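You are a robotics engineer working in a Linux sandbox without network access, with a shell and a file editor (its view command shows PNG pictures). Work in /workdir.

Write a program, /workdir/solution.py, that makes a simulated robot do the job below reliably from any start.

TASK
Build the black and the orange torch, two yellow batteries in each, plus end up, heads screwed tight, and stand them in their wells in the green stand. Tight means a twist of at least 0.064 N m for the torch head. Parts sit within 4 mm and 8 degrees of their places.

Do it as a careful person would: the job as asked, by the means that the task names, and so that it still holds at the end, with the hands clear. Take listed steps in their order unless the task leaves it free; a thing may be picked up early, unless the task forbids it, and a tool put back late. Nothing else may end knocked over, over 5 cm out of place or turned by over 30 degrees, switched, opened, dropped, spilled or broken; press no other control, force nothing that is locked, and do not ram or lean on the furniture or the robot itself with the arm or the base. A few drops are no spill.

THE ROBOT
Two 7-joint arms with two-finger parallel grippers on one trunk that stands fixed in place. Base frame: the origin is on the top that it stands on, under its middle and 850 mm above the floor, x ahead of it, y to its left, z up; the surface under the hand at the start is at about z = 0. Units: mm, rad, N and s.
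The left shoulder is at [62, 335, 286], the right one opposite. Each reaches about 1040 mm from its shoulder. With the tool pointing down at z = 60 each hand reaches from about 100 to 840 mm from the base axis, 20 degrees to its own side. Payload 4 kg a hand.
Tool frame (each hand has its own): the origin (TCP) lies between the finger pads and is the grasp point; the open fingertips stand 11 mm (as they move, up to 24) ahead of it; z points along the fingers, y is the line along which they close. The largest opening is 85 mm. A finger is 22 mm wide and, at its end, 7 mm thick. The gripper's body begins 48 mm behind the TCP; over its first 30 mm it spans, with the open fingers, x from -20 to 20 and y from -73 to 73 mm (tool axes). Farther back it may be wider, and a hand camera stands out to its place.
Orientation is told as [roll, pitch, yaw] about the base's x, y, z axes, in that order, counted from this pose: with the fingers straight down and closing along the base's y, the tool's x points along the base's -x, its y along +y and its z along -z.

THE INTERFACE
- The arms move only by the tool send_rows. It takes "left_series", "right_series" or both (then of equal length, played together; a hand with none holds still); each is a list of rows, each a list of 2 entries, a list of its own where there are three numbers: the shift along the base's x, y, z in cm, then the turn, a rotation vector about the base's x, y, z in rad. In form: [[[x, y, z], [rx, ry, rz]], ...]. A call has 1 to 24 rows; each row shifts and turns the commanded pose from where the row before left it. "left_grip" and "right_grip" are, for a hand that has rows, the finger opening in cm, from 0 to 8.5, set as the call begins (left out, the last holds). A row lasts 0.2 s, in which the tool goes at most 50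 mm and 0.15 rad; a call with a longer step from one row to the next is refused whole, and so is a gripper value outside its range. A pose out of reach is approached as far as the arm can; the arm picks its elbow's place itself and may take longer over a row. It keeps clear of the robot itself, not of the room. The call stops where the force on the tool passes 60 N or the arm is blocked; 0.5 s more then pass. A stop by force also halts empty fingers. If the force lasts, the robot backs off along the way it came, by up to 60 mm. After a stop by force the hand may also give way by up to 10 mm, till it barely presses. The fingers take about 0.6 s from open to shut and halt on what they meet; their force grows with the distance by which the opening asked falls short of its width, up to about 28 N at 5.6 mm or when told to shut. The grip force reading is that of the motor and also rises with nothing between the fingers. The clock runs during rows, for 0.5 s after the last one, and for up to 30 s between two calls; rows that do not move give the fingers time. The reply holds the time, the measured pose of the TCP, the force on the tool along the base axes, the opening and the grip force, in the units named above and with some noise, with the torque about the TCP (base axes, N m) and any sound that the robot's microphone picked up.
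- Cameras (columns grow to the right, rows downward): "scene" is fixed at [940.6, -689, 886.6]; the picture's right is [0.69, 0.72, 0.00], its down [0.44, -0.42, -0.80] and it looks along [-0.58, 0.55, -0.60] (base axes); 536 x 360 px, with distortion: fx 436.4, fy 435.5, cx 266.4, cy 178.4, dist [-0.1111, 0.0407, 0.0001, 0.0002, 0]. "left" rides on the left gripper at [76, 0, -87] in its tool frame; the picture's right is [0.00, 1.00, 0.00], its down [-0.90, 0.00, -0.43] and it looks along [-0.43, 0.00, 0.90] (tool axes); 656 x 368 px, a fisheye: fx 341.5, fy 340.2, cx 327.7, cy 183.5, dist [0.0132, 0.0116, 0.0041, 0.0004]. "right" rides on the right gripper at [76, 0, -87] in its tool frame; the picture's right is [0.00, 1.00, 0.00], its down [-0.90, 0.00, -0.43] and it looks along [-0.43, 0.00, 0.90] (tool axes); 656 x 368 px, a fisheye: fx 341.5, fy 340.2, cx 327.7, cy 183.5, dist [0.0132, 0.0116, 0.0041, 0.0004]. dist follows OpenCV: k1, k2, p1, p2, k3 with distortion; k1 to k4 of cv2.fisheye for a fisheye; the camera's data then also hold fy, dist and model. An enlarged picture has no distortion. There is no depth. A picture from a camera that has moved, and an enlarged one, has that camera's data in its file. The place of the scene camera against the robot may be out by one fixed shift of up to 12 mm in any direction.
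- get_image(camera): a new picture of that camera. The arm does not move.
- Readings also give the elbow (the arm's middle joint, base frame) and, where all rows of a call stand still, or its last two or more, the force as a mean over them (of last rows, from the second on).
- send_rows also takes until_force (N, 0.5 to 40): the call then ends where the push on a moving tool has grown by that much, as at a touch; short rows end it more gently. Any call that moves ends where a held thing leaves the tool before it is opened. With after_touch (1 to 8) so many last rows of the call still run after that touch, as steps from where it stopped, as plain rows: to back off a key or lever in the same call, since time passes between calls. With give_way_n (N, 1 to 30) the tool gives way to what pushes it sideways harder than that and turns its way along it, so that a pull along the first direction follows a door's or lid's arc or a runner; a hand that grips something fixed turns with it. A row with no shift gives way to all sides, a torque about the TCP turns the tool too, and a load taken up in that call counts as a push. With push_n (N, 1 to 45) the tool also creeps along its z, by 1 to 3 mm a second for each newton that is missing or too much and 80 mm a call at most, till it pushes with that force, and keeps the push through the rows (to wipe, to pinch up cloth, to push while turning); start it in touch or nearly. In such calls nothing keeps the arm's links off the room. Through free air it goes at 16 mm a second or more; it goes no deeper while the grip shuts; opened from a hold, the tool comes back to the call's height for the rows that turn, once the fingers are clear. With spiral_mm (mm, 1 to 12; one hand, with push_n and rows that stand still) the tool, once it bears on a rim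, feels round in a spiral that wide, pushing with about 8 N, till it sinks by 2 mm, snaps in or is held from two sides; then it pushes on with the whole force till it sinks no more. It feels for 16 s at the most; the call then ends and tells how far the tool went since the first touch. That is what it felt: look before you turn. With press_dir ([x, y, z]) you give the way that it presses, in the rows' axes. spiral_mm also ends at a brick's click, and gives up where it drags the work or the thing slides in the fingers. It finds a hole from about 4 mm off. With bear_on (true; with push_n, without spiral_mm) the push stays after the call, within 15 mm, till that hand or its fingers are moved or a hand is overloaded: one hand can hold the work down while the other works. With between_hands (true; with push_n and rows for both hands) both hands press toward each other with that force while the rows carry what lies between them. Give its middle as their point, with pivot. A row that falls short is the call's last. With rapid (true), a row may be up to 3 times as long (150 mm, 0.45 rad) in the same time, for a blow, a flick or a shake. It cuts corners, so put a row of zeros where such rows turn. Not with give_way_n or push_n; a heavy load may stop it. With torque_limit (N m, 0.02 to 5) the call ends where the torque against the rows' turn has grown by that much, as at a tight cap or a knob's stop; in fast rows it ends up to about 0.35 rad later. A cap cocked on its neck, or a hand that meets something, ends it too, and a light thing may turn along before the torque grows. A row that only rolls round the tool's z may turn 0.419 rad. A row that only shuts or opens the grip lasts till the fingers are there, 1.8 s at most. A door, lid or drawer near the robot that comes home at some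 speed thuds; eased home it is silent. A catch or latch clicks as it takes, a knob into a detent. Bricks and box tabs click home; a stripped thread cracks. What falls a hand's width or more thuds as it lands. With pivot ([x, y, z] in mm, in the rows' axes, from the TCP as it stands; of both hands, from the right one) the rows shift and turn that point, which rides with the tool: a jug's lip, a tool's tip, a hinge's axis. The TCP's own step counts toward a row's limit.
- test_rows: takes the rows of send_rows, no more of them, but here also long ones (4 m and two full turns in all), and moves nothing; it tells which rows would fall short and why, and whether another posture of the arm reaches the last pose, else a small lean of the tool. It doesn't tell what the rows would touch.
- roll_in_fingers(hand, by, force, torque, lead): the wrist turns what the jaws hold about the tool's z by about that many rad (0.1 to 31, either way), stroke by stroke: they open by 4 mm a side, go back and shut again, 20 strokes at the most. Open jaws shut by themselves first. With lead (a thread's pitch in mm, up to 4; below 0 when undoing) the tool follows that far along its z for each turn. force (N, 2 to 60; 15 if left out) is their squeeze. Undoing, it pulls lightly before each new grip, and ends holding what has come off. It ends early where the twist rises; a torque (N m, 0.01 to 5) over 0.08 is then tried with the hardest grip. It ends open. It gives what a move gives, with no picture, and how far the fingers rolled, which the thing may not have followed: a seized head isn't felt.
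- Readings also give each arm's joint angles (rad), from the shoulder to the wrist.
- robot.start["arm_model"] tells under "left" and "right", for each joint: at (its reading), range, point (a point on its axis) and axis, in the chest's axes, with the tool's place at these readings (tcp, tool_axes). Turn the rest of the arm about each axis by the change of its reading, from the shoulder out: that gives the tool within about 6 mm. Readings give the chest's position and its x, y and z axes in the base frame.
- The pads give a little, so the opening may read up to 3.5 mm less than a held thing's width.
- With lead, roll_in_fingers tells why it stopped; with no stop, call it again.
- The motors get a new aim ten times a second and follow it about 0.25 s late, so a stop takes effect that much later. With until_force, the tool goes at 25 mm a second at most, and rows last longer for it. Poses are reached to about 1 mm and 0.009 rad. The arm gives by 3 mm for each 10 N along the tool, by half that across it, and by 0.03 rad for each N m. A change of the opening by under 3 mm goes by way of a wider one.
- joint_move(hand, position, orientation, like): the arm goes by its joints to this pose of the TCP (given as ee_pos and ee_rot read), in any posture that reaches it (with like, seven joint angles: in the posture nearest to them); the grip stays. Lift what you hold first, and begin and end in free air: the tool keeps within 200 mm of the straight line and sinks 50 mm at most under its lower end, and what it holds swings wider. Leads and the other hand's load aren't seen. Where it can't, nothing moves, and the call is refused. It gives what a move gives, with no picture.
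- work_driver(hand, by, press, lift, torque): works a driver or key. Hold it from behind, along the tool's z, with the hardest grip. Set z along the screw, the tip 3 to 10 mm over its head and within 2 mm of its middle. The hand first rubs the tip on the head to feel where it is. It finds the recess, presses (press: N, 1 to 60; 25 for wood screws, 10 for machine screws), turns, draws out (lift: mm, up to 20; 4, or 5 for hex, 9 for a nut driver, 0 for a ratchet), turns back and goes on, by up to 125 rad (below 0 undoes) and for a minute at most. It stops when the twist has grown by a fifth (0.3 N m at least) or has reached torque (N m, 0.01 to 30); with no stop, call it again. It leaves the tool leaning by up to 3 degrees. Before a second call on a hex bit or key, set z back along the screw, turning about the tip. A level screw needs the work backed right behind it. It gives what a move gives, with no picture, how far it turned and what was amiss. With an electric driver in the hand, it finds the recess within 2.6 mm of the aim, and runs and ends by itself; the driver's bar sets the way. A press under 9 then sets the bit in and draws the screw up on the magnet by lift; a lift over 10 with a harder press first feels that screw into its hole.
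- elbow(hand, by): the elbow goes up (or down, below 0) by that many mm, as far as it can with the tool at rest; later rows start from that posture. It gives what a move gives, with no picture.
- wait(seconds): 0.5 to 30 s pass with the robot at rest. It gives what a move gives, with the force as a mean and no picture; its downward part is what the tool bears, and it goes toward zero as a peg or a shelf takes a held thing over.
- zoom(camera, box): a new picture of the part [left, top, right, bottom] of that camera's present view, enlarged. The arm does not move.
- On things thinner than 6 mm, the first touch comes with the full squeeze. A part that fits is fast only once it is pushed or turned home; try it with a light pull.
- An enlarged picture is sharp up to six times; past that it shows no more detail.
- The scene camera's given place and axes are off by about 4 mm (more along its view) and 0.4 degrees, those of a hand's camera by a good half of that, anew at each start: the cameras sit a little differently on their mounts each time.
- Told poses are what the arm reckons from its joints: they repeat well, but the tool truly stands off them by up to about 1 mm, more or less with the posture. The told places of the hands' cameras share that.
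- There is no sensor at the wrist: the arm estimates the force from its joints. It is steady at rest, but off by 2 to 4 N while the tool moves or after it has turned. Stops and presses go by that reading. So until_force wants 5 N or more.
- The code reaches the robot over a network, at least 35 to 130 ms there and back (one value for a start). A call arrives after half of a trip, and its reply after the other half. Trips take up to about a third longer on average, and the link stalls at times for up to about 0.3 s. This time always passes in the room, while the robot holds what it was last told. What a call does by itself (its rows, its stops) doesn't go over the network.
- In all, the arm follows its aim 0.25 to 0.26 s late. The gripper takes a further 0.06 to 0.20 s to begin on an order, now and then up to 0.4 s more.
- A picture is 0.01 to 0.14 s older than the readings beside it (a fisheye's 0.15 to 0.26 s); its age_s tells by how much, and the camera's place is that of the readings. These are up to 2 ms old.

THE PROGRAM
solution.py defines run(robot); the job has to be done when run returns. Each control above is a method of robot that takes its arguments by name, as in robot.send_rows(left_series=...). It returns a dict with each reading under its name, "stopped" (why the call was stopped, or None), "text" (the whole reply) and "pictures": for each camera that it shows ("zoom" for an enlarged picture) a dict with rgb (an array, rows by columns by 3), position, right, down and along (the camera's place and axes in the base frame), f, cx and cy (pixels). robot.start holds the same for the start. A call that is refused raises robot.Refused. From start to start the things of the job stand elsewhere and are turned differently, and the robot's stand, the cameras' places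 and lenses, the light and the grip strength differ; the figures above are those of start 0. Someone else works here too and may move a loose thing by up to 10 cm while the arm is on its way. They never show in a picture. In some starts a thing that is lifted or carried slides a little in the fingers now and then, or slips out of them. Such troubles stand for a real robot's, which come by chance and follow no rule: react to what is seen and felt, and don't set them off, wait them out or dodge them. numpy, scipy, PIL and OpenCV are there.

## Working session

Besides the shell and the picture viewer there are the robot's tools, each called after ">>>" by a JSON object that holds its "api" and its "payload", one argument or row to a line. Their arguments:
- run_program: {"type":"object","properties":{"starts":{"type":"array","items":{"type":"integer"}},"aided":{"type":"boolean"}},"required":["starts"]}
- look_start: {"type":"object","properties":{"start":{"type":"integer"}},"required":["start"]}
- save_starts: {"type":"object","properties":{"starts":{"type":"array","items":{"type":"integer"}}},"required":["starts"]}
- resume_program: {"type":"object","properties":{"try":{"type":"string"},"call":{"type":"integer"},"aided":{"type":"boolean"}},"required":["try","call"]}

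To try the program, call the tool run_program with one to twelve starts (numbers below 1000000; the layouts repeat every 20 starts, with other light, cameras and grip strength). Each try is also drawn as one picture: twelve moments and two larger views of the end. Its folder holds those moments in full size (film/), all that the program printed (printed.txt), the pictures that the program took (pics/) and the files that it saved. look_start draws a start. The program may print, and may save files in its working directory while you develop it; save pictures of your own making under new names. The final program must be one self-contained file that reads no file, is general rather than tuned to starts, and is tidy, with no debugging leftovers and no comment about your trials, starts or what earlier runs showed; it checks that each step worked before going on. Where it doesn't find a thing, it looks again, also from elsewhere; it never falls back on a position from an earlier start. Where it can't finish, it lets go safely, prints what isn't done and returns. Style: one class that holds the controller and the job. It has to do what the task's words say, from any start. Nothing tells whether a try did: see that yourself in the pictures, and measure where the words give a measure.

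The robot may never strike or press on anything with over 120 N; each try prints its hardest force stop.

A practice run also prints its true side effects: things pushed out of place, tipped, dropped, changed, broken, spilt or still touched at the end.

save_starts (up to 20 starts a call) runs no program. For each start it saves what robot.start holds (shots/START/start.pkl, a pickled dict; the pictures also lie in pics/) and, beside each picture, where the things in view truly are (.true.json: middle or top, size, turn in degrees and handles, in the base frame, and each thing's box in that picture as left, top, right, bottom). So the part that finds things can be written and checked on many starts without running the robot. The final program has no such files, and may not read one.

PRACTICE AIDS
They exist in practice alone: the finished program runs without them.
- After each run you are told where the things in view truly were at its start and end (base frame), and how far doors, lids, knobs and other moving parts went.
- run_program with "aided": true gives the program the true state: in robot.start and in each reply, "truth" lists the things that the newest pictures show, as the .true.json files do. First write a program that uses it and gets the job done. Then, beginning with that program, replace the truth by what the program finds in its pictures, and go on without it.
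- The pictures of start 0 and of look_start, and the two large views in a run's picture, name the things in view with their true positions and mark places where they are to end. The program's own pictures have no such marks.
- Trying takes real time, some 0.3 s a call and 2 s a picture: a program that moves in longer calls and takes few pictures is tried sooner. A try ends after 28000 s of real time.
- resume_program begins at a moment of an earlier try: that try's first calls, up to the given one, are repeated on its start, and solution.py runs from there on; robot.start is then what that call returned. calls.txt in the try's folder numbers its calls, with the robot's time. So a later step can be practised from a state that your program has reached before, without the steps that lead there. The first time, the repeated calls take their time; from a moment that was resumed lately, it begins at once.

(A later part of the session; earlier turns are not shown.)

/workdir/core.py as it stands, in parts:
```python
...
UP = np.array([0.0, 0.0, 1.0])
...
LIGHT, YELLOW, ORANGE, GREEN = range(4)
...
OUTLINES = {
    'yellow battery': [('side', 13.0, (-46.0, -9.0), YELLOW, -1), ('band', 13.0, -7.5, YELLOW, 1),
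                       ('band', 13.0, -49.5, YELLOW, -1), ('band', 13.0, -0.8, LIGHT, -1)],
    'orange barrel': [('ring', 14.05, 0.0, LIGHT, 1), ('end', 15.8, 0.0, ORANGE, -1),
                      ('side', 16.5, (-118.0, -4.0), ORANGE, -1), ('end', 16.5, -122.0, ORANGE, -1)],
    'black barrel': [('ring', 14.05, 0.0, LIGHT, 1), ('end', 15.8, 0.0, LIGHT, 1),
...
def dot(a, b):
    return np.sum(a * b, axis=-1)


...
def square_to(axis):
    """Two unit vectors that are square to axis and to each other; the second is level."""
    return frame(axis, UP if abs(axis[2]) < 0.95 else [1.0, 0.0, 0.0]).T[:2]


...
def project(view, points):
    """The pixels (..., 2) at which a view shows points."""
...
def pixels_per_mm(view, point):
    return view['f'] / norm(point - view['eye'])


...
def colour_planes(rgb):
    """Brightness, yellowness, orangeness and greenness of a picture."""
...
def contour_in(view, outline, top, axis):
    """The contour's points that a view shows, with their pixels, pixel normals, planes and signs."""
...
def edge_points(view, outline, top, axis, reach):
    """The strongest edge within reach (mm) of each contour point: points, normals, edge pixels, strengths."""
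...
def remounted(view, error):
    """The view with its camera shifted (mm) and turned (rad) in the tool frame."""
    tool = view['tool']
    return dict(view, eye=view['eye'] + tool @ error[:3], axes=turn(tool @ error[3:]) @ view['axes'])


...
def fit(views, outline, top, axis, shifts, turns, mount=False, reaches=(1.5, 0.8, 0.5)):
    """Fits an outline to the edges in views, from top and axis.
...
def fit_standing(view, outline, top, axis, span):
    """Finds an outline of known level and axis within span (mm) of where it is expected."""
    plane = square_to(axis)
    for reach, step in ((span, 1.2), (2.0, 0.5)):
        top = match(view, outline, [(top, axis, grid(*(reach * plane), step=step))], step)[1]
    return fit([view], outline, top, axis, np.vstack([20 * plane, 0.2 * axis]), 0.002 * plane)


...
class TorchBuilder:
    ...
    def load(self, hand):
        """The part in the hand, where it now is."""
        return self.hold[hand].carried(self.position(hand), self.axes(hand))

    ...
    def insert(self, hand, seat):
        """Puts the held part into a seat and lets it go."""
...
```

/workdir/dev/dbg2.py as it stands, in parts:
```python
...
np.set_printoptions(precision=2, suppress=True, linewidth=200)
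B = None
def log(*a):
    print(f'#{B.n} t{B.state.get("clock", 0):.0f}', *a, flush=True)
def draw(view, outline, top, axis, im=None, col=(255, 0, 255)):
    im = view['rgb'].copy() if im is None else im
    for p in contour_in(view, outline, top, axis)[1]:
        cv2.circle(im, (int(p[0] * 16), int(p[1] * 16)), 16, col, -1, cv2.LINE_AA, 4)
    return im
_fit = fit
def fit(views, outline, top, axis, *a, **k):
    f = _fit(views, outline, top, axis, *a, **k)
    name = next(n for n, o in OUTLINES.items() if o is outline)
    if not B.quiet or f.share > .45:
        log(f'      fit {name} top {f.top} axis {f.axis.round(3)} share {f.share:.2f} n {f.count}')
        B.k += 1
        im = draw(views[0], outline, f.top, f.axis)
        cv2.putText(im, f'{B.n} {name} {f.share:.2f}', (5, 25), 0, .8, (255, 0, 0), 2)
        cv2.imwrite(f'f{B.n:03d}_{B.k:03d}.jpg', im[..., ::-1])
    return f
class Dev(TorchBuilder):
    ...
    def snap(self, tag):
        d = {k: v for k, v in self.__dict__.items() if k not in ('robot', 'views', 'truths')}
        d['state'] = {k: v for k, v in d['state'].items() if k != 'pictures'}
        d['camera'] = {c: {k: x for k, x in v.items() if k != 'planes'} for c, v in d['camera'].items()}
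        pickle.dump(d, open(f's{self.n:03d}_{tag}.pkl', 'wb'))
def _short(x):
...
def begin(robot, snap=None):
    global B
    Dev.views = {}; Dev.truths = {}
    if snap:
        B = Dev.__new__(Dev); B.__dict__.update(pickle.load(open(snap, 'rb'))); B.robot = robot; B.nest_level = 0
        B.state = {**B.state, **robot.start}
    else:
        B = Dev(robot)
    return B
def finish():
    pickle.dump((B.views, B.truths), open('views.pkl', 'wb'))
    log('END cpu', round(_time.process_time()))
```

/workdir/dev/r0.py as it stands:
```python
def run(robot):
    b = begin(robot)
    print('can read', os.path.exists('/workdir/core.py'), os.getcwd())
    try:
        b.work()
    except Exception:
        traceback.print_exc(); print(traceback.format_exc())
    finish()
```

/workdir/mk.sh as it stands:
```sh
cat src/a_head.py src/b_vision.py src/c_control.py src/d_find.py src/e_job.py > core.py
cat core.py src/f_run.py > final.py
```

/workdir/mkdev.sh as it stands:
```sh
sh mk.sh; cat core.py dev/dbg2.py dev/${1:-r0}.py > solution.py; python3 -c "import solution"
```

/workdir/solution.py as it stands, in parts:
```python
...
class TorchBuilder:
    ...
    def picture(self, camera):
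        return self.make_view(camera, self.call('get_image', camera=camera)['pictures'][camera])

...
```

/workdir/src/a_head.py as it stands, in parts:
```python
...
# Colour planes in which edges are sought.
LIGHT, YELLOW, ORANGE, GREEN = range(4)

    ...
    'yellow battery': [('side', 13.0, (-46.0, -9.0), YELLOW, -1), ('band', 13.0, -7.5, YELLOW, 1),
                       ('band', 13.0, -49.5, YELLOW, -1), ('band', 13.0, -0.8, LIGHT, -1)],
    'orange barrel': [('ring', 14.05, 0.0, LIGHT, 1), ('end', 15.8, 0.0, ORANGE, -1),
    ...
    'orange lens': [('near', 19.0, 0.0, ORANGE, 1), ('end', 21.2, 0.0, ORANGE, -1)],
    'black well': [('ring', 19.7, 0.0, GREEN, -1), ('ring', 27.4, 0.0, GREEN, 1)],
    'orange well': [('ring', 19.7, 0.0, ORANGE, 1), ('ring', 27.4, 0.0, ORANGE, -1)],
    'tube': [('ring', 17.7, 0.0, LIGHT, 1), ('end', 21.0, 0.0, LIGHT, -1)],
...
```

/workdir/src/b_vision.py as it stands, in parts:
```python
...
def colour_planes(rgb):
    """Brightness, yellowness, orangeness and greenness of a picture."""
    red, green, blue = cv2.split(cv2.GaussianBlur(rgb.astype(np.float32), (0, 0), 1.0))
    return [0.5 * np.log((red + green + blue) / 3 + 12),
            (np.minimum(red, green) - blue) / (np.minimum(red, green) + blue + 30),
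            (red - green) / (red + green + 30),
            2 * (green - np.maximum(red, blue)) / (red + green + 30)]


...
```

View /workdir/v/m.png

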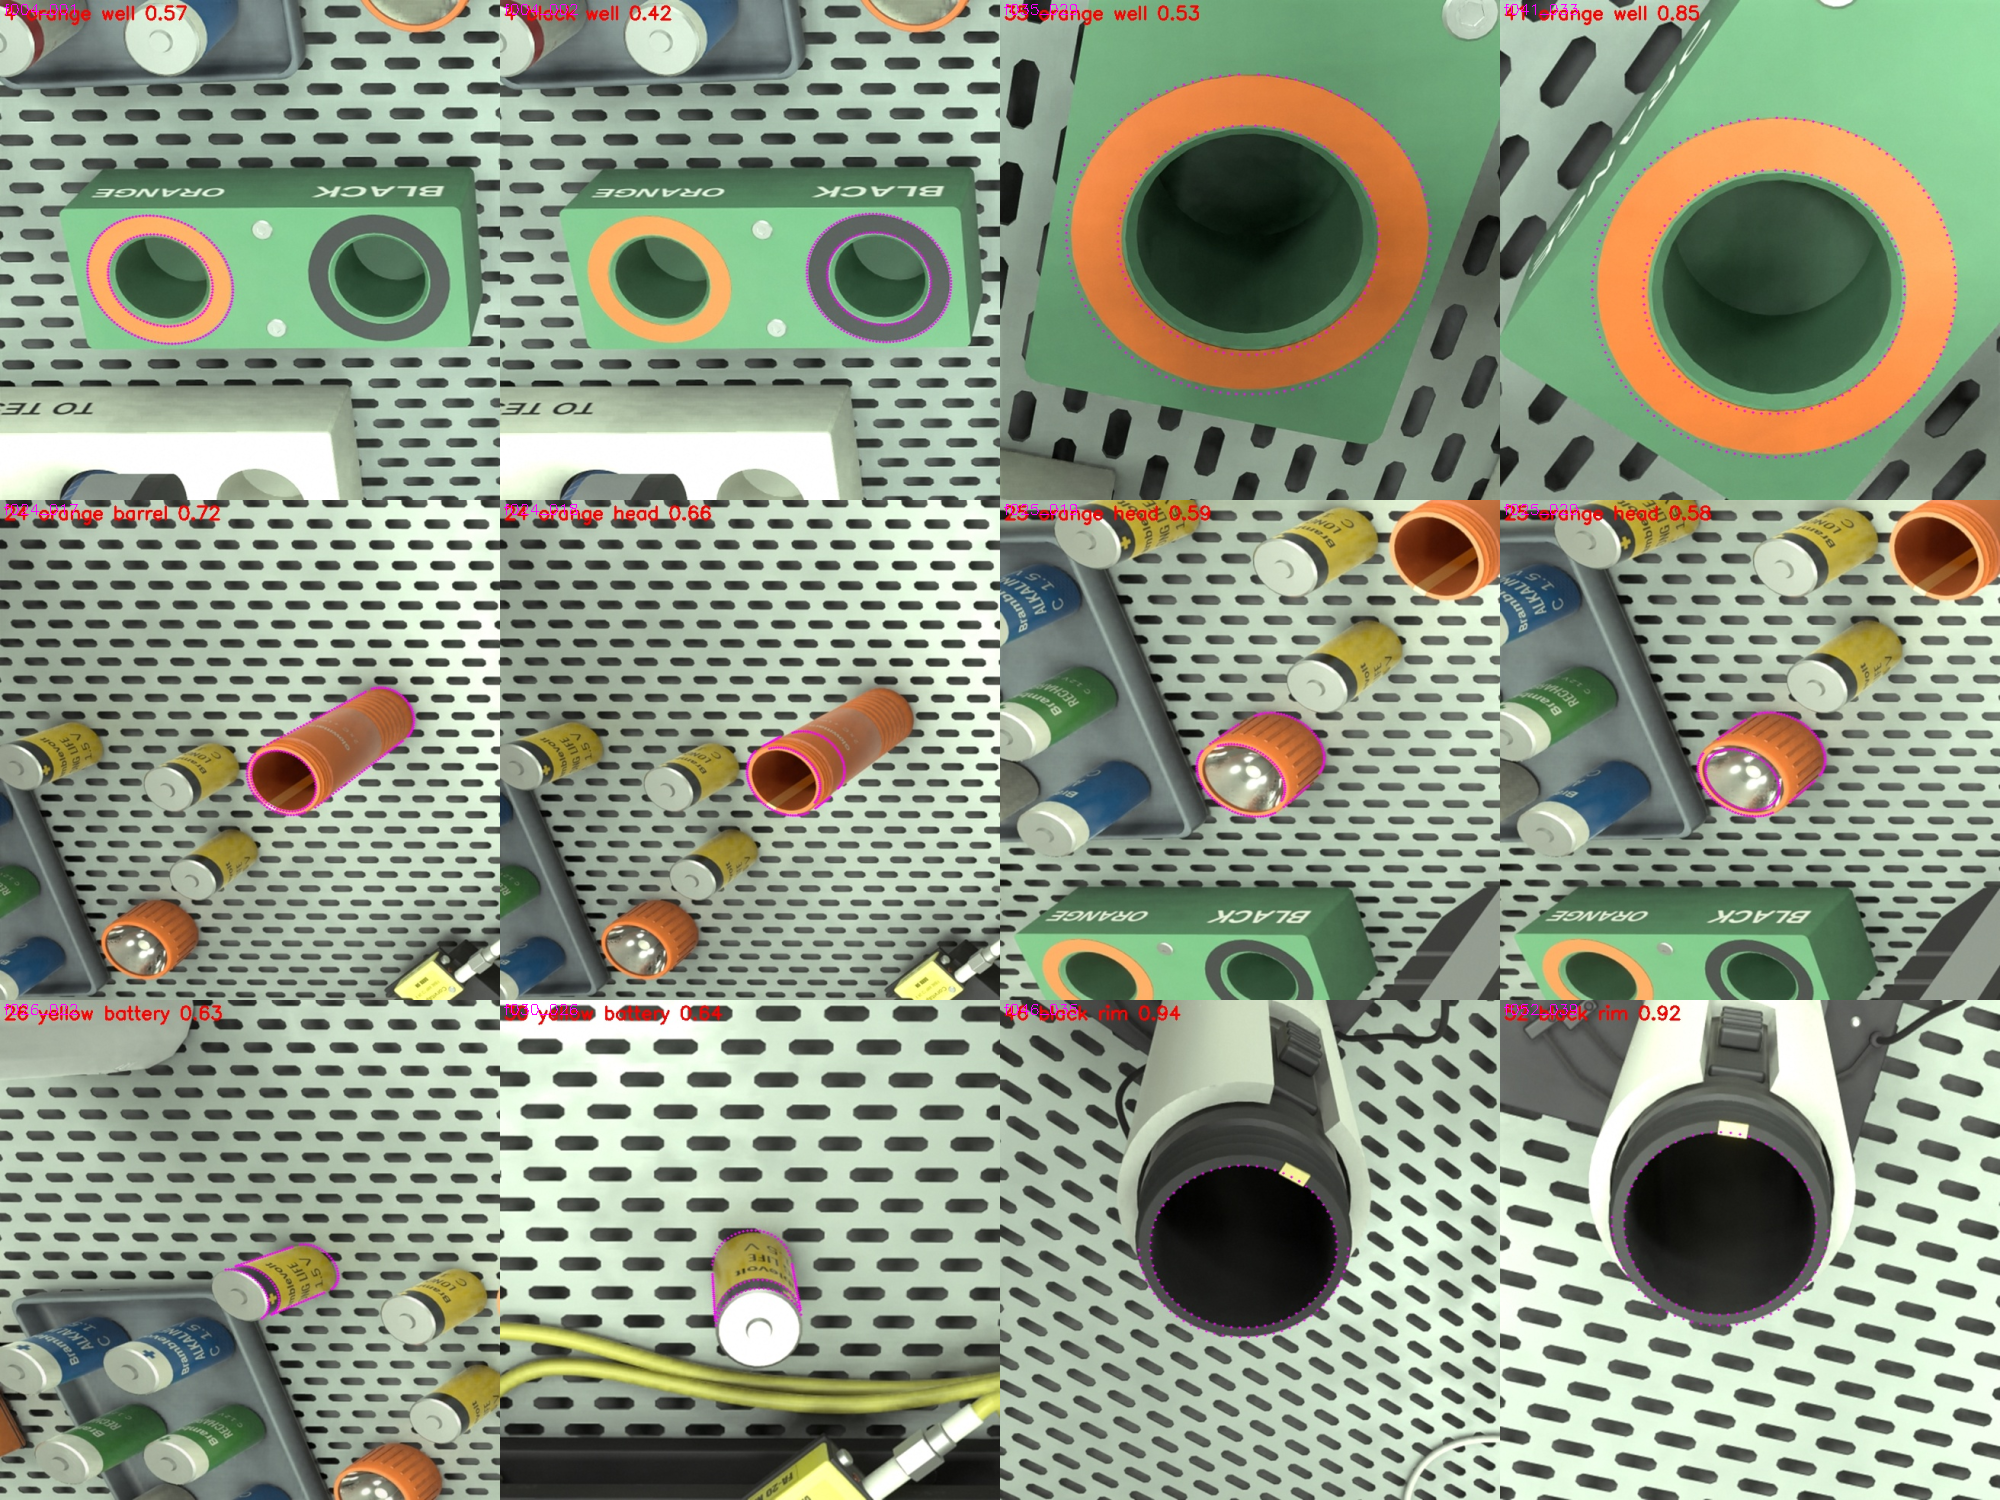

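```bash
cd /workdir && python3 - <<'E'
s=open('dev/dbg2.py').read()
s=s.replace("""        pickle.dump(d, open(f's{self.n:03d}_{tag}.pkl', 'wb'))""","""        with open(f's{self.n:03d}_{tag}.pkl', 'wb') as f: _P(f).dump(d)""")
s=s.replace("""B.__dict__.update(pickle.load(open(snap, 'rb')))""","""B.__dict__.update(_U(open(snap, 'rb')).load())""")
s=s.replace("B = None\n","""B = None
class _P(pickle.Pickler):
    def persistent_id(self, o): return o.__name__ if o is Part or o is Seat else None
class _U(pickle.Unpickler):
    def persistent_load(self, n): return globals()[n]
""")
s=s.replace("""        B.k += 1
""","""        B.k += 1; FITS.append((B.n, name, f.top, f.axis, f.share, len(views)))
""").replace("_fit = fit\n","_fit = fit; FITS = []\n").replace("pickle.dump((B.views, B.truths)","pickle.dump((B.views, B.truths, FITS)")
s=s.replace("        traceback.print_exc(); ","        ")
open('dev/dbg2.py','w').write(s)
s=open('dev/r0.py').read().replace("traceback.print_exc(); ","").replace("    print('can read', os.path.exists('/workdir/core.py'), os.getcwd())\n","")
open('dev/r0.py','w').write(s)
E
cat > dev/off.py <<'E'
import sys,pickle,glob; sys.path.insert(0,'/workdir')
from core import *
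np.set_printoptions(precision=2,suppress=True,linewidth=200)
class Run:
    def __init__(s,k):
        s.d=glob.glob(f'/workdir/runs/{int(k):03d}_*')[0]; x=pickle.load(open(s.d+'/views.pkl','rb')); s.views,s.truths=x[:2]; s.fits=x[2] if len(x)>2 else []
    def view(s,n):
        rgb=cv2.imread(f'{s.d}/v{n:03d}.png')[...,::-1].copy(); return dict(s.views[n],rgb=rgb,planes=colour_planes(rgb))
def rows(views,outline,top,axis,reach=1.2):
    out=[]
    for row in outline:
        m=[];st=[]
        for v in views:
            if len(contour_in(v,[row],top,axis)[0])==0: continue
            p,n,f,s=edge_points(v,[row],top,axis,reach); m+=list(dot(f-project(v,p),n)/pixels_per_mm(v,top)); st+=list(s)
        m=np.array(m); out.append(f'{row[0]}{row[1]}@{row[2]}: n{len(m)} '+(f'{np.median(m):+.2f} ±{np.median(abs(m-np.median(m))):.2f} s{np.median(st):.2f}' if len(m) else ''))
    return ' | '.join(out)
def draw(view,outline,top,axis,im=None,col=(255,0,255)):
    im=view['rgb'].copy() if im is None else im
    for p in contour_in(view,outline,top,axis)[1]: cv2.circle(im,(int(p[0]*16),int(p[1]*16)),16,col,-1,cv2.LINE_AA,4)
    return im
def sheet(ims,cols,size=500,name='/workdir/v/m.png'):
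    ims=[cv2.resize(i,(size,size*i.shape[0]//i.shape[1]),interpolation=cv2.INTER_AREA) for i in ims]; ims=[np.pad(i,((0,size-i.shape[0]),(0,0),(0,0))) for i in ims]; ims+=[0*ims[0]]*(-len(ims)%cols)
    cv2.imwrite(name,np.vstack([np.hstack(ims[i:i+cols]) for i in range(0,len(ims),cols)])[...,::-1])
E
cat > dev/t6.py <<'E'
from off import *
r=Run(12); V=[r.view(n) for n in (33,35,37,39,41)]
for a,b in ((19.7,27.4),(19.3,27.0),(19.1,26.9),(19.0,26.7)):
    o=[('ring',a,0.,ORANGE,1),('ring',b,0.,ORANGE,-1)]
    f=fit(V,o,np.array([445,-366.7,40.]),UP,np.diag([20,20,3.]),.005*square_to(UP),mount=True); print(a,b,f.top,f.share,f.mount)
    for k in ([0,4],[1,2,3]): print('  ',rows([remounted(V[i],f.mount) for i in k],o,f.top,f.axis))
for n in (4,6,12,14):
    v=r.view(n)
    for o in ([('ring',19.2,0.,GREEN,-1),('ring',27.,0.,GREEN,1)],[('ring',19.2,0.,LIGHT,-1),('ring',27.,0.,LIGHT,1)]):
        f=fit_standing(v,o,np.array([443,-282,40.]),UP,10); print(f.top,f.share,rows([v],o,f.top,f.axis))
for n,t in ((26,(200,-272)),(27,(267,-197)),(28,(212,-195)),(30,(257,124))):
    v=r.view(n); o=OUTLINES['yellow battery']; f=fit_standing(v,o,np.array([*t,50.]),UP,5); print(f.top,f.share,rows([v],o,f.top,f.axis,2))
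for n,t,name in ((24,(184,-91,122),'orange barrel'),(25,(325,-260,30),'orange head')):
    v=r.view(n); o=OUTLINES[name]; f=fit_standing(v,o,np.array(t,float),UP,5); print(f.top,f.share,rows([v],o,f.top,f.axis,2))
E
python3 dev/t6.py
```

```text
19.7 27.4 [ 444.95 -366.72   38.52] 0.8502242152466367 [ 1.98 -0.35 -1.98  0.    0.    0.  ]
   ring19.7@0.0: n186 -0.15 ±0.12 s0.24 | ring27.4@0.0: n260 -0.04 ±0.12 s0.24
   ring19.7@0.0: n279 -0.08 ±0.06 s0.26 | ring27.4@0.0: n390 +0.03 ±0.06 s0.26
19.3 27.0 [ 444.99 -366.72   39.7 ] 0.8885844748858448 [ 0.24 -0.46 -1.22 -0.    0.    0.  ]
   ring19.3@0.0: n182 +0.01 ±0.17 s0.24 | ring27.0@0.0: n256 +0.01 ±0.17 s0.24
   ring19.3@0.0: n273 +0.01 ±0.06 s0.26 | ring27.0@0.0: n384 +0.01 ±0.06 s0.26
19.1 26.9 [ 445.09 -366.68   39.87] 0.9050691244239631 [-0.16 -0.9  -0.71 -0.    0.    0.  ]
   ring19.1@0.0: n180 +0.11 ±0.18 s0.24 | ring26.9@0.0: n254 +0.00 ±0.21 s0.25
   ring19.1@0.0: n270 +0.07 ±0.11 s0.26 | ring26.9@0.0: n381 -0.05 ±0.11 s0.26
19.0 26.7 [ 445.07 -366.68   40.3 ] 0.8824074074074074 [-0.97 -0.96 -0.39 -0.    0.01  0.  ]
   ring19.0@0.0: n180 +0.10 ±0.18 s0.24 | ring26.7@0.0: n252 +0.05 ±0.22 s0.24
   ring19.0@0.0: n270 +0.06 ±0.06 s0.26 | ring26.7@0.0: n378 -0.06 ±0.06 s0.26
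[ 445.64 -281.34   39.98] 0.6073059360730594 ring19.2@0.0: n91 +0.29 ±0.15 s0.16 | ring27.0@0.0: n128 -0.31 ±0.15 s0.16
[ 445.81 -281.15   39.99] 0.8493150684931506 ring19.2@0.0: n91 +0.29 ±0.00 s0.17 | ring27.0@0.0: n128 -0.01 ±0.00 s0.21
[ 441.05 -282.53   39.98] 0.547945205479452 ring19.2@0.0: n91 +0.27 ±0.27 s0.16 | ring27.0@0.0: n128 -0.81 ±0.27 s0.17
[ 440.44 -281.9    39.96] 0.7945205479452054 ring19.2@0.0: n91 +0.27 ±0.27 s0.22 | ring27.0@0.0: n128 -0.27 ±0.00 s0.25
[ 444.83 -281.4    39.96] 0.593607305936073 ring19.2@0.0: n91 +0.34 ±0.15 s0.16 | ring27.0@0.0: n128 -0.28 ±0.15 s0.16
[ 444.58 -281.71   39.98] 0.8949771689497716 ring19.2@0.0: n91 +0.19 ±0.00 s0.17 | ring27.0@0.0: n128 -0.12 ±0.00 s0.21
[ 440.66 -282.21   39.98] 0.5570776255707762 ring19.2@0.0: n91 +0.28 ±0.28 s0.16 | ring27.0@0.0: n128 -0.84 ±0.28 s0.17
[ 439.95 -281.79   39.96] 0.8949771689497716 ring19.2@0.0: n91 +0.28 ±0.28 s0.21 | ring27.0@0.0: n128 -0.28 ±0.00 s0.25
[ 200.33 -272.73   49.98] 0.6535433070866141 side13.0@(-46.0, -9.0): n46 -0.28 ±0.25 s0.13 | band13.0@-7.5: n27 +0.21 ±0.25 s0.22 | band13.0@-49.5: n27 -1.26 ±0.25 s0.20 | band13.0@-0.8: n27 -0.04 ±0.00 s0.36
[ 267.16 -197.62   49.98] 0.6299212598425197 side13.0@(-46.0, -9.0): n46 -0.33 ±0.19 s0.11 | band13.0@-7.5: n27 +0.04 ±0.19 s0.21 | band13.0@-49.5: n27 -1.07 ±0.19 s0.18 | band13.0@-0.8: n27 +0.04 ±0.19 s0.42
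[ 212.71 -195.48   49.99] 0.7086614173228346 side13.0@(-46.0, -9.0): n46 -0.10 ±0.19 s0.11 | band13.0@-7.5: n27 +0.09 ±0.19 s0.20 | band13.0@-49.5: n27 -0.86 ±0.19 s0.19 | band13.0@-0.8: n27 -0.10 ±0.19 s0.38
[257.18 124.35  49.99] 0.6614173228346457 side13.0@(-46.0, -9.0): n46 -0.07 ±0.23 s0.08 | band13.0@-7.5: n27 +0.04 ±0.11 s0.15 | band13.0@-49.5: n27 -0.41 ±0.11 s0.15 | band13.0@-0.8: n27 +0.04 ±0.23 s0.26
[184.25 -90.89 121.93] 0.7942583732057417 ring14.05@0.0: n66 -0.26 ±0.19 s0.36 | end15.8@0.0: n35 -0.26 ±0.19 s0.14 | side16.5@(-118.0, -4.0): n74 -0.26 ±0.19 s0.15 | end16.5@-122.0: n34 -0.26 ±0.00 s0.18
[ 324.91 -260.27   30.03] 0.5866666666666667 near19.0@0.0: n38 -1.10 ±0.23 s0.11 | end21.2@0.0: n46 +0.03 ±0.23 s0.14 | side21.3@(-22.0, -2.0): n24 +0.48 ±0.23 s0.16 | end20.3@-30.0: n42 +0.26 ±0.23 s0.16 | ring16.8@-30.0: n0 
```

```bash
cd /workdir && python3 - <<'E'
s=open('src/a_head.py').read()
s=s.replace("[('ring', 19.7, 0.0, GREEN, -1), ('ring', 27.4, 0.0, GREEN, 1)]","[('ring', 19.4, 0.0, LIGHT, -1), ('ring', 27.0, 0.0, LIGHT, 1)]")
s=s.replace("[('ring', 19.7, 0.0, ORANGE, 1), ('ring', 27.4, 0.0, ORANGE, -1)]","[('ring', 19.3, 0.0, ORANGE, 1), ('ring', 27.0, 0.0, ORANGE, -1)]")
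s=s.replace("('band', 13.0, -49.5, YELLOW, -1)","('band', 13.0, -48.6, YELLOW, -1)")
s=s.replace("LIGHT, YELLOW, ORANGE, GREEN = range(4)","LIGHT, YELLOW, ORANGE = range(3)")
open('src/a_head.py','w').write(s)
s=open('src/b_vision.py').read()
s=s.replace('"""Brightness, yellowness, orangeness and greenness of a picture."""','"""Brightness, yellowness and orangeness of a picture."""')
s=s.replace("""            (red - green) / (red + green + 30),
            2 * (green - np.maximum(red, blue)) / (red + green + 30)]""","""            (red - green) / (red + green + 30)]""")
open('src/b_vision.py','w').write(s)
E
sh mkdev.sh
```

```text
(no output)
```

>>> {"api": "run_program", "payload": {
  "starts": [21,22,35],
  "aided": true
}}

```text
start 21: the program ran to its end; ended at 756 s after 405 calls; force stops 0; side effects: none; picture: runs/013_start21/film.png
truly, at the start (base frame, mm): torch barrel middle [388.0, 170.0, 162.0], turned -81.0 degrees; long life battery middle [272.0, -200.0, 25.0], turned 123.0 degrees; long life battery middle [205.0, -276.0, 25.0], turned 170.0 degrees; torch barrel middle [188.0, -91.0, 61.0], turned 55.0 degrees; long life battery middle [261.0, 125.0, 25.0], turned -134.0 degrees; long life battery middle [217.0, -198.0, 25.0], turned -85.0 degrees; torch head middle [373.0, 77.0, 51.0], turned -90.0 degrees; torch head middle [330.0, -262.0, 15.0], turned -65.0 degrees; inspection lamp switch middle [525.0, -198.0, 441.0], turned to -18.0 degrees (shut -18.0, open 18.0); black torch switch middle [370.0, 165.0, 181.0], slid to -0.0 (shut 0.0, open 7.0); optical fibre middle [359.0, 209.0, 106.0]; optical fibre middle [422.0, 174.0, 97.0]; sprung fixture plate middle [374.0, 145.0, 57.0], slid to -0.0 (shut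 0.0, open 4.0); limit switch roller lever middle [343.0, 15.0, 26.0], turned to -0.0 degrees (shut 0.0, open 9.0); orange torch switch middle [203.0, -102.0, 79.0], slid to 0.0 (shut 0.0, open 7.0); banana plug middle [498.0, 59.0, 6.0], turned -62.0 degrees
truly, at the end (base frame, mm): torch barrel middle [445.0, -283.0, 67.0], turned 136.0 degrees; long life battery middle [444.0, -284.0, 97.0], turned 13.0 degrees; long life battery middle [392.0, 166.0, 194.0], turned -142.0 degrees; torch barrel middle [389.0, 170.0, 162.0], turned -79.0 degrees; long life battery middle [444.0, -284.0, 47.0], turned 141.0 degrees; long life battery middle [389.0, 172.0, 145.0], turned -1.0 degrees; torch head middle [445.0, -284.0, 133.0], turned 23.0 degrees; torch head middle [511.0, 181.0, 15.0], turned -86.0 degrees; tester contact slider middle [280.0, -577.0, 40.0], slid to 30.0 (shut 0.0, open 30.0); battery test button middle [242.0, -570.0, 26.0], slid to -0.0 (shut 0.0, open 3.0); battery tester middle [267.0, -535.0, 24.0], turned -90.0 degrees; acrylic post middle [145.0, 514.0, 39.0], turned -90.0 degrees; blackened torch bulb middle [415.0, -550.0, 19.0], turned -90.0 degrees; acrylic post middle [145.0, 466.0, 39.0], turned -90.0 degrees; torch head middle [550.0, -538.0, 135.0], turned -87.0 degrees; torch bulb middle [415.0, -510.0, 19.0], turned -90.0 degrees
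truly, parts that move: inspection lamp switch turns from -18 (shut) to 18 (open) degrees: -18 at the start, -18 to -18 on the way, -18 at the end; black torch switch slides from 0 (shut) to 7 (open) mm: -0 at the start, -0 to 0.1 on the way, 0 at the end; sprung fixture plate slides from 0 (shut) to 4 (open) mm: -0 at the start, -0 to 1.6 on the way, -0 at the end; limit switch roller lever turns from 0 (shut) to 9 (open) degrees: -0 at the start, -0 to 2.7 on the way, -0 at the end; orange torch switch slides from 0 (shut) to 7 (open) mm: 0 at the start, 0 to 0 on the way, -0 at the end; red torch switch slides from 0 (shut) to 7 (open) mm: 0 at the start, 0 to 0 on the way, 0 at the end; tester contact slider slides from 0 (shut) to 30 (open) mm: 30 at the start, 30 to 30 on the way, 30 at the end; battery test button slides from 0 (shut) to 3 (open) mm: -0 at the start, -0 to -0 on the way, -0 at the end
is [ 0.07 -0.12  0.99] share 0.69 n 137
#389 t717         send r n4 p[398.6, 156.8, 279.6] F[-1.2, 3.7, -0.1] w42.4 g41.3  
#390 t717         send r n1 p[395.1, 160.5, 258.3] F[0.4, 3.0, 3.3] w42.4 g41.9  
#391 t718         send r n1 p[395.4, 160.4, 257.6] F[-0.2, 3.2, 2.6] w42.4 g41.6  
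#392 t719         send r n1 p[395.5, 159.4, 257.5] F[-0.8, 2.7, 3.3] w42.4 g41.8  
#392 t719    lower right <seat orange rim [393.03 163.93 221.79]> 5
#393 t721         send r n6 p[395.0, 160.5, 251.2] F[-1.1, -1.2, 3.6] w42.4 g41.9 {'until_force': 5} 
#393 t721     = 0.85
#393 t721    feel_in right <seat orange rim [393.03 163.93 221.79]>
#394 t738         send r n3 p[394.8, 160.3, 251.6] F[1.0, -3.0, 2.1] w42.4 g41.9 {'push_n': 4, 'spiral_mm': 4} 
#394 t738         >> ['the right tool went since the first touch: [-0.2, -0.2, 0.5]']
#395 t739         send r n3 p[396.5, 156.2, 280.0] F[1.4, 0.8, -3.8] w42.4 g42.1  
the orange head did not go into the orange rim
Stopped: the orange head could not be put into the orange rim. Not done: screw on the orange head; stand the orange torch in its well.
#395 t739 withdraw
#395 t739  set_down right
#396 t743         send r n18 p[511.2, 180.8, 67.5] F[-0.2, -0.7, -1.0] w42.4 g41.6  
#396 t743   gauge right
#397 t743       fit orange head top [511.15 180.63  67.13] axis [-0. -0.  1.] share 0.62 n 121
#397 t743       fit orange head top [509.19 179.65  67.46] axis [-0.1  -0.06  0.99] share 0.88 n 94
#397 t743    = True
#397 t743    hold <orange head [-2.32 -0.   -0.03] [-0.09  0.   -1.  ]> None
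#398 t744         send r n2 p[510.9, 181.3, 58.8] F[1.6, 0.3, -1.5] w42.4 g41.7  
#399 t745         send r n1 p[512.9, 181.0, 37.4] F[0.6, -2.0, -1.9] w42.4 g41.7  
#400 t746         send r n1 p[511.7, 180.8, 36.8] F[0.7, -1.5, -2.4] w42.4 g42.0  
#401 t747         send r n1 p[511.6, 180.8, 36.9] F[-1.1, 0.6, -1.6] w42.4 g41.7  
#401 t747   lower right <seat None [510. 180.   0.]> 4
#402 t748         send r n6 p[512.7, 182.1, 31.1] F[0.9, -1.4, 0.8] w42.4 g41.4 {'until_force': 5} STOP stopped in row 6 (right hand): the force on the tool changed by as much as was asked; the commanded pose now lies on the row's line, as far along as the tool got
#402 t748    = -1.32
#403 t750         send r n1 p[512.5, 181.0, 30.7] F[1.2, -2.0, 1.0] w62.4 g0.1 {'right_grip': 6.26} 
#404 t751         send r n3 p[512.1, 181.5, 75.8] F[0.9, -1.1, 0.1] w62.4 g0.1  
#405 t756         send r n22 p[279.9, -579.3, 299.6] F[2.1, -0.3, 0.7] w62.4 g0.0  
#405 t756 END cpu 17

start 22: the program ran to its end; ended at 109 s after 92 calls; force stops 0; side effects: none; picture: runs/013_start22/film.png
truly, at the start (base frame, mm): torch barrel middle [388.0, 120.0, 162.0], turned -81.0 degrees; long life battery middle [209.0, -205.0, 25.0], turned 78.0 degrees; long life battery middle [401.0, -267.0, 25.0], turned -93.0 degrees; torch barrel middle [228.0, -124.0, 61.0], turned 7.0 degrees; long life battery middle [29.0, -126.0, 25.0], turned 64.0 degrees; long life battery middle [285.0, 50.0, 25.0], turned 89.0 degrees; torch head middle [373.0, 27.0, 51.0], turned -90.0 degrees; torch head middle [273.0, -277.0, 15.0], turned -61.0 degrees; black torch switch middle [370.0, 115.0, 181.0], slid to -0.0 (shut 0.0, open 7.0); optical fibre middle [422.0, 124.0, 97.0]; optical fibre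 middle [399.0, -102.0, 60.0]; banana plug middle [498.0, 9.0, 6.0], turned -62.0 degrees; black test lead middle [635.0, -44.0, 8.0]; torch bulb middle [615.0, -193.0, 40.0], turned 160.0 degrees; sprung fixture plate middle [374.0, 95.0, 57.0], slid to -0.0 (shut 0.0, open 4.0); optical fibre middle [358.0, 159.0, 106.0]
truly, at the end (base frame, mm): torch barrel middle [388.0, 120.0, 162.0], turned -82.0 degrees; long life battery middle [209.0, -205.0, 25.0], turned 78.0 degrees; long life battery middle [401.0, -267.0, 25.0], turned -93.0 degrees; torch barrel middle [228.0, -124.0, 61.0], turned 7.0 degrees; long life battery middle [29.0, -126.0, 25.0], turned 64.0 degrees; long life battery middle [388.0, 122.0, 145.0], turned 106.0 degrees; torch head middle [373.0, 27.0, 51.0], turned -90.0 degrees; torch head middle [273.0, -277.0, 15.0], turned -61.0 degrees; tester contact slider middle [280.0, -627.0, 40.0], slid to 30.0 (shut 0.0, open 30.0); battery test button middle [242.0, -620.0, 26.0], slid to -0.0 (shut 0.0, open 3.0); battery tester middle [267.0, -585.0, 24.0], turned -90.0 degrees; rechargeable battery middle [295.0, -451.0, 29.0], turned -65.0 degrees; alkaline battery middle [243.0, -449.0, 29.0], turned -115.0 degrees; zinc carbon battery middle [347.0, -453.0, 29.0], turned -15.0 degrees; torch bulb middle [415.0, -560.0, 19.0], turned -90.0 degrees; blackened torch bulb middle [415.0, -600.0, 19.0], turned -90.0 degrees
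truly, parts that move: black torch switch slides from 0 (shut) to 7 (open) mm: -0 at the start, -0 to -0 on the way, 0 at the end; sprung fixture plate slides from 0 (shut) to 4 (open) mm: -0 at the start, -0 to -0 on the way, -0 at the end; orange torch switch slides from 0 (shut) to 7 (open) mm: 0 at the start, 0 to 0 on the way, 0 at the end; limit switch roller lever turns from 0 (shut) to 9 (open) degrees: -0 at the start, -0 to -0 on the way, -0 at the end; orange torch tail spring slides from 0 (shut) to 4 (open) mm: -0 at the start, -0 to -0 on the way, -0 at the end; black torch tail spring slides from 0 (shut) to 4 (open) mm: -0 at the start, -0 to -0 on the way, -0 at the end; blue torch switch slides from 0 (shut) to 7 (open) mm: 0 at the start, 0 to 0 on the way, 0 at the end; red torch switch slides from 0 (shut) to 7 (open) mm: 0 at the start, 0 to 0 on the way, 0 at the end
 112.68 222.51]>
#91 t105    plan_grasp <yellow battery [337.14  60.4   13.  ] [ 0.68 -0.73 -0.  ]> <seat black rim [391.32 112.68 222.51]>
no hand can grip the yellow battery
#91 t105   pick <yellow battery [337.14  60.4   13.  ] [ 0.68 -0.73 -0.  ]> <seat black rim [391.32 112.68 222.51]>
#91 t105    plan_grasp <yellow battery [337.14  60.4   13.  ] [ 0.68 -0.73 -0.  ]> <seat black rim [391.32 112.68 222.51]>
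no hand can grip the yellow battery
#91 t105   pick <yellow battery [337.14  60.4   13.  ] [ 0.68 -0.73 -0.  ]> <seat black rim [391.32 112.68 222.51]>
#91 t105    plan_grasp <yellow battery [337.14  60.4   13.  ] [ 0.68 -0.73 -0.  ]> <seat black rim [391.32 112.68 222.51]>
no hand can grip the yellow battery
#91 t105   pick <yellow battery [337.14  60.4   13.  ] [ 0.68 -0.73 -0.  ]> <seat black rim [391.32 112.68 222.51]>
#91 t105    plan_grasp <yellow battery [337.14  60.4   13.  ] [ 0.68 -0.73 -0.  ]> <seat black rim [391.32 112.68 222.51]>
no hand can grip the yellow battery
#91 t105   pick <yellow battery [337.14  60.4   13.  ] [ 0.68 -0.73 -0.  ]> <seat black rim [391.32 112.68 222.51]>
#91 t105    plan_grasp <yellow battery [337.14  60.4   13.  ] [ 0.68 -0.73 -0.  ]> <seat black rim [391.32 112.68 222.51]>
no hand can grip the yellow battery
#91 t105   pick <yellow battery [337.14  60.4   13.  ] [ 0.68 -0.73 -0.  ]> <seat black rim [391.32 112.68 222.51]>
#91 t105    plan_grasp <yellow battery [337.14  60.4   13.  ] [ 0.68 -0.73 -0.  ]> <seat black rim [391.32 112.68 222.51]>
no hand can grip the yellow battery
#91 t105   pick <yellow battery [337.14  60.4   13.  ] [ 0.68 -0.73 -0.  ]> <seat black rim [391.32 112.68 222.51]>
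#91 t105    plan_grasp <yellow battery [337.14  60.4   13.  ] [ 0.68 -0.73 -0.  ]> <seat black rim [391.32 112.68 222.51]>
no hand can grip the yellow battery
#91 t105   pick <yellow battery [337.14  60.4   13.  ] [ 0.68 -0.73 -0.  ]> <seat black rim [391.32 112.68 222.51]>
#91 t105    plan_grasp <yellow battery [337.14  60.4   13.  ] [ 0.68 -0.73 -0.  ]> <seat black rim [391.32 112.68 222.51]>
no hand can grip the yellow battery
Stopped: the yellow battery could not be put into the black rim. Not done: load the black barrel; screw on the black head; stand the black torch in its well; put the orange barrel in the tube; load the orange barrel; screw on the orange head; stand the orange torch in its well.
#91 t105 withdraw
#92 t109         send l n13 p[279.1, 579.7, 300.1] F[4.1, 0.2, -4.0] w41.6 g0.0  
#92 t109 END cpu 13

start 35: the program ran to its end; ended at 585 s after 575 calls; force stops 0; side effects: none; picture: runs/013_start35/film.png
truly, at the start (base frame, mm): torch barrel middle [388.0, 270.0, 162.0], turned -81.0 degrees; long life battery middle [92.0, 7.0, 25.0], turned 58.0 degrees; long life battery middle [243.0, -14.0, 25.0], turned 162.0 degrees; torch barrel middle [264.0, -159.0, 61.0], turned 175.0 degrees; long life battery middle [168.0, -1.0, 25.0], turned 172.0 degrees; long life battery middle [330.0, -108.0, 25.0], turned 88.0 degrees; torch head middle [373.0, 177.0, 51.0], turned -90.0 degrees; torch head middle [256.0, -81.0, 15.0], turned -80.0 degrees; black torch switch middle [370.0, 265.0, 181.0], slid to -0.0 (shut 0.0, open 7.0); optical fibre middle [422.0, 274.0, 97.0]; optical fibre middle [359.0, 309.0, 106.0]; torch head middle [550.0, -308.0, 135.0], turned -82.0 degrees; sprung fixture plate middle [374.0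, 245.0, 57.0], slid to -0.0 (shut 0.0, open 4.0); orange torch switch middle [265.0, -140.0, 79.0], slid to 0.0 (shut 0.0, open 7.0); blue torch switch middle [531.0, -310.0, 87.0], slid to 0.0 (shut 0.0, open 7.0); torch head middle [550.0, -373.0, 135.0], turned -102.0 degrees
truly, at the end (base frame, mm): torch barrel middle [389.0, 270.0, 162.0], turned -82.0 degrees; long life battery middle [92.0, 7.0, 25.0], turned 58.0 degrees; torch barrel middle [264.0, -159.0, 61.0], turned 175.0 degrees; long life battery middle [330.0, -108.0, 25.0], turned 88.0 degrees; torch head middle [394.0, 262.0, 231.0], turned -90.0 degrees; torch head middle [256.0, -81.0, 15.0], turned -80.0 degrees; tester contact slider middle [280.0, -477.0, 40.0], slid to 30.0 (shut 0.0, open 30.0); battery test button middle [242.0, -470.0, 26.0], slid to -0.0 (shut 0.0, open 3.0); battery tester middle [267.0, -435.0, 24.0], turned -90.0 degrees; post holder middle [145.0, 590.0, 10.0], turned -90.0 degrees; blackened torch bulb middle [415.0, -450.0, 19.0], turned -90.0 degrees; optical fibre middle [359.0, 309.0, 106.0]; torch head middle [550.0, -438.0, 135.0], turned -87.0 degrees; torch bulb middle [415.0, -410.0, 19.0], turned -90.0 degrees; bulb rack middle [415.0, -430.0, 8.0], turned -90.0 degrees; green torch switch middle [531.0, -439.0, 87.0], slid to 0.0 (shut 0.0, open 7.0)
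truly, parts that move: black torch switch slides from 0 (shut) to 7 (open) mm: -0 at the start, -0 to -0 on the way, -0 at the end; sprung fixture plate slides from 0 (shut) to 4 (open) mm: -0 at the start, -0 to -0 on the way, -0 at the end; orange torch switch slides from 0 (shut) to 7 (open) mm: 0 at the start, 0 to 0 on the way, 0 at the end; blue torch switch slides from 0 (shut) to 7 (open) mm: 0 at the start, 0 to 0 on the way, 0 at the end; red torch switch slides from 0 (shut) to 7 (open) mm: 0 at the start, 0 to 0 on the way, 0 at the end; tester contact slider slides from 0 (shut) to 30 (open) mm: 30 at the start, 30 to 30 on the way, 30 at the end; battery test button slides from 0 (shut) to 3 (open) mm: -0 at the start, -0 to -0 on the way, -0 at the end; limit switch roller lever turns from 0 (shut) to 9 (open) degrees: -0 at the start, -0 to -0 on the way, -0 at the end
nd (1 is at the shoulder); short by 9.0 mm and 0.07 rad)']
#567 t578         send r n8 p[24.8, -580.3, 188.5] F[0.4, 2.0, -0.7] w64.4 g0.1  
#567 t578         >> ['right hand out of reach, approached as far as the arm can: row 1 (row 1: joint 1 at its end (1 is at the shoulder); short by 9.0 mm and 0.07 rad)']
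#568 t578         send r n8 p[24.3, -579.9, 188.1] F[0.2, 1.3, -0.2] w64.4 g0.0  
#568 t578         >> ['right hand out of reach, approached as far as the arm can: row 1 (row 1: joint 1 at its end (1 is at the shoulder); short by 9.0 mm and 0.07 rad)']
#569 t579         send r n8 p[23.2, -579.5, 188.4] F[-0.1, 1.0, -1.4] w64.4 g0.0  
#569 t579         >> ['right hand out of reach, approached as far as the arm can: row 1 (row 1: joint 1 at its end (1 is at the shoulder); short by 15.0 mm and 0.07 rad)']
#570 t580         send r n8 p[22.9, -578.6, 188.1] F[0.1, 0.9, -2.9] w64.4 g0.1  
#570 t580         >> ['right hand out of reach, approached as far as the arm can: row 1 (row 1: joint 1 at its end (1 is at the shoulder); short by 15.0 mm and 0.07 rad)']
#571 t581         send r n8 p[22.1, -577.6, 188.0] F[-0.2, 0.0, -1.9] w64.4 g0.0  
#571 t581         >> ['right hand out of reach, approached as far as the arm can: row 1 (row 1: joint 1 at its end (1 is at the shoulder); short by 14.0 mm and 0.07 rad)']
#572 t582         send r n8 p[21.7, -577.1, 187.9] F[1.5, 0.7, -1.6] w64.4 g0.1  
#572 t582         >> ['right hand out of reach, approached as far as the arm can: row 1 (row 1: joint 1 at its end (1 is at the shoulder); short by 17.0 mm and 0.07 rad)']
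#573 t582         send r n8 p[20.8, -576.4, 187.2] F[0.1, 1.9, -1.8] w64.4 g0.0  
#573 t582         >> ['right hand out of reach, approached as far as the arm can: row 1 (row 1: joint 1 at its end (1 is at the shoulder); short by 17.0 mm and 0.07 rad)']
#574 t583         send r n8 p[20.0, -575.8, 187.3] F[0.7, 2.4, -1.3] w64.4 g0.0  
#574 t583         >> ['right hand out of reach, approached as far as the arm can: row 1 (row 1: joint 1 at its end (1 is at the shoulder); short by 17.0 mm and 0.07 rad)']
no clear way for the right arm
Stopped: the black head could not be put into the black rim. Not done: screw on the black head; stand the black torch in its well; put the orange barrel in the tube; load the orange barrel; screw on the orange head; stand the orange torch in its well.
#574 t583 withdraw
#575 t585         send r n8 p[280.1, -579.2, 299.7] F[-2.1, -0.5, -2.4] w64.4 g0.0  
#575 t585 END cpu 145
```

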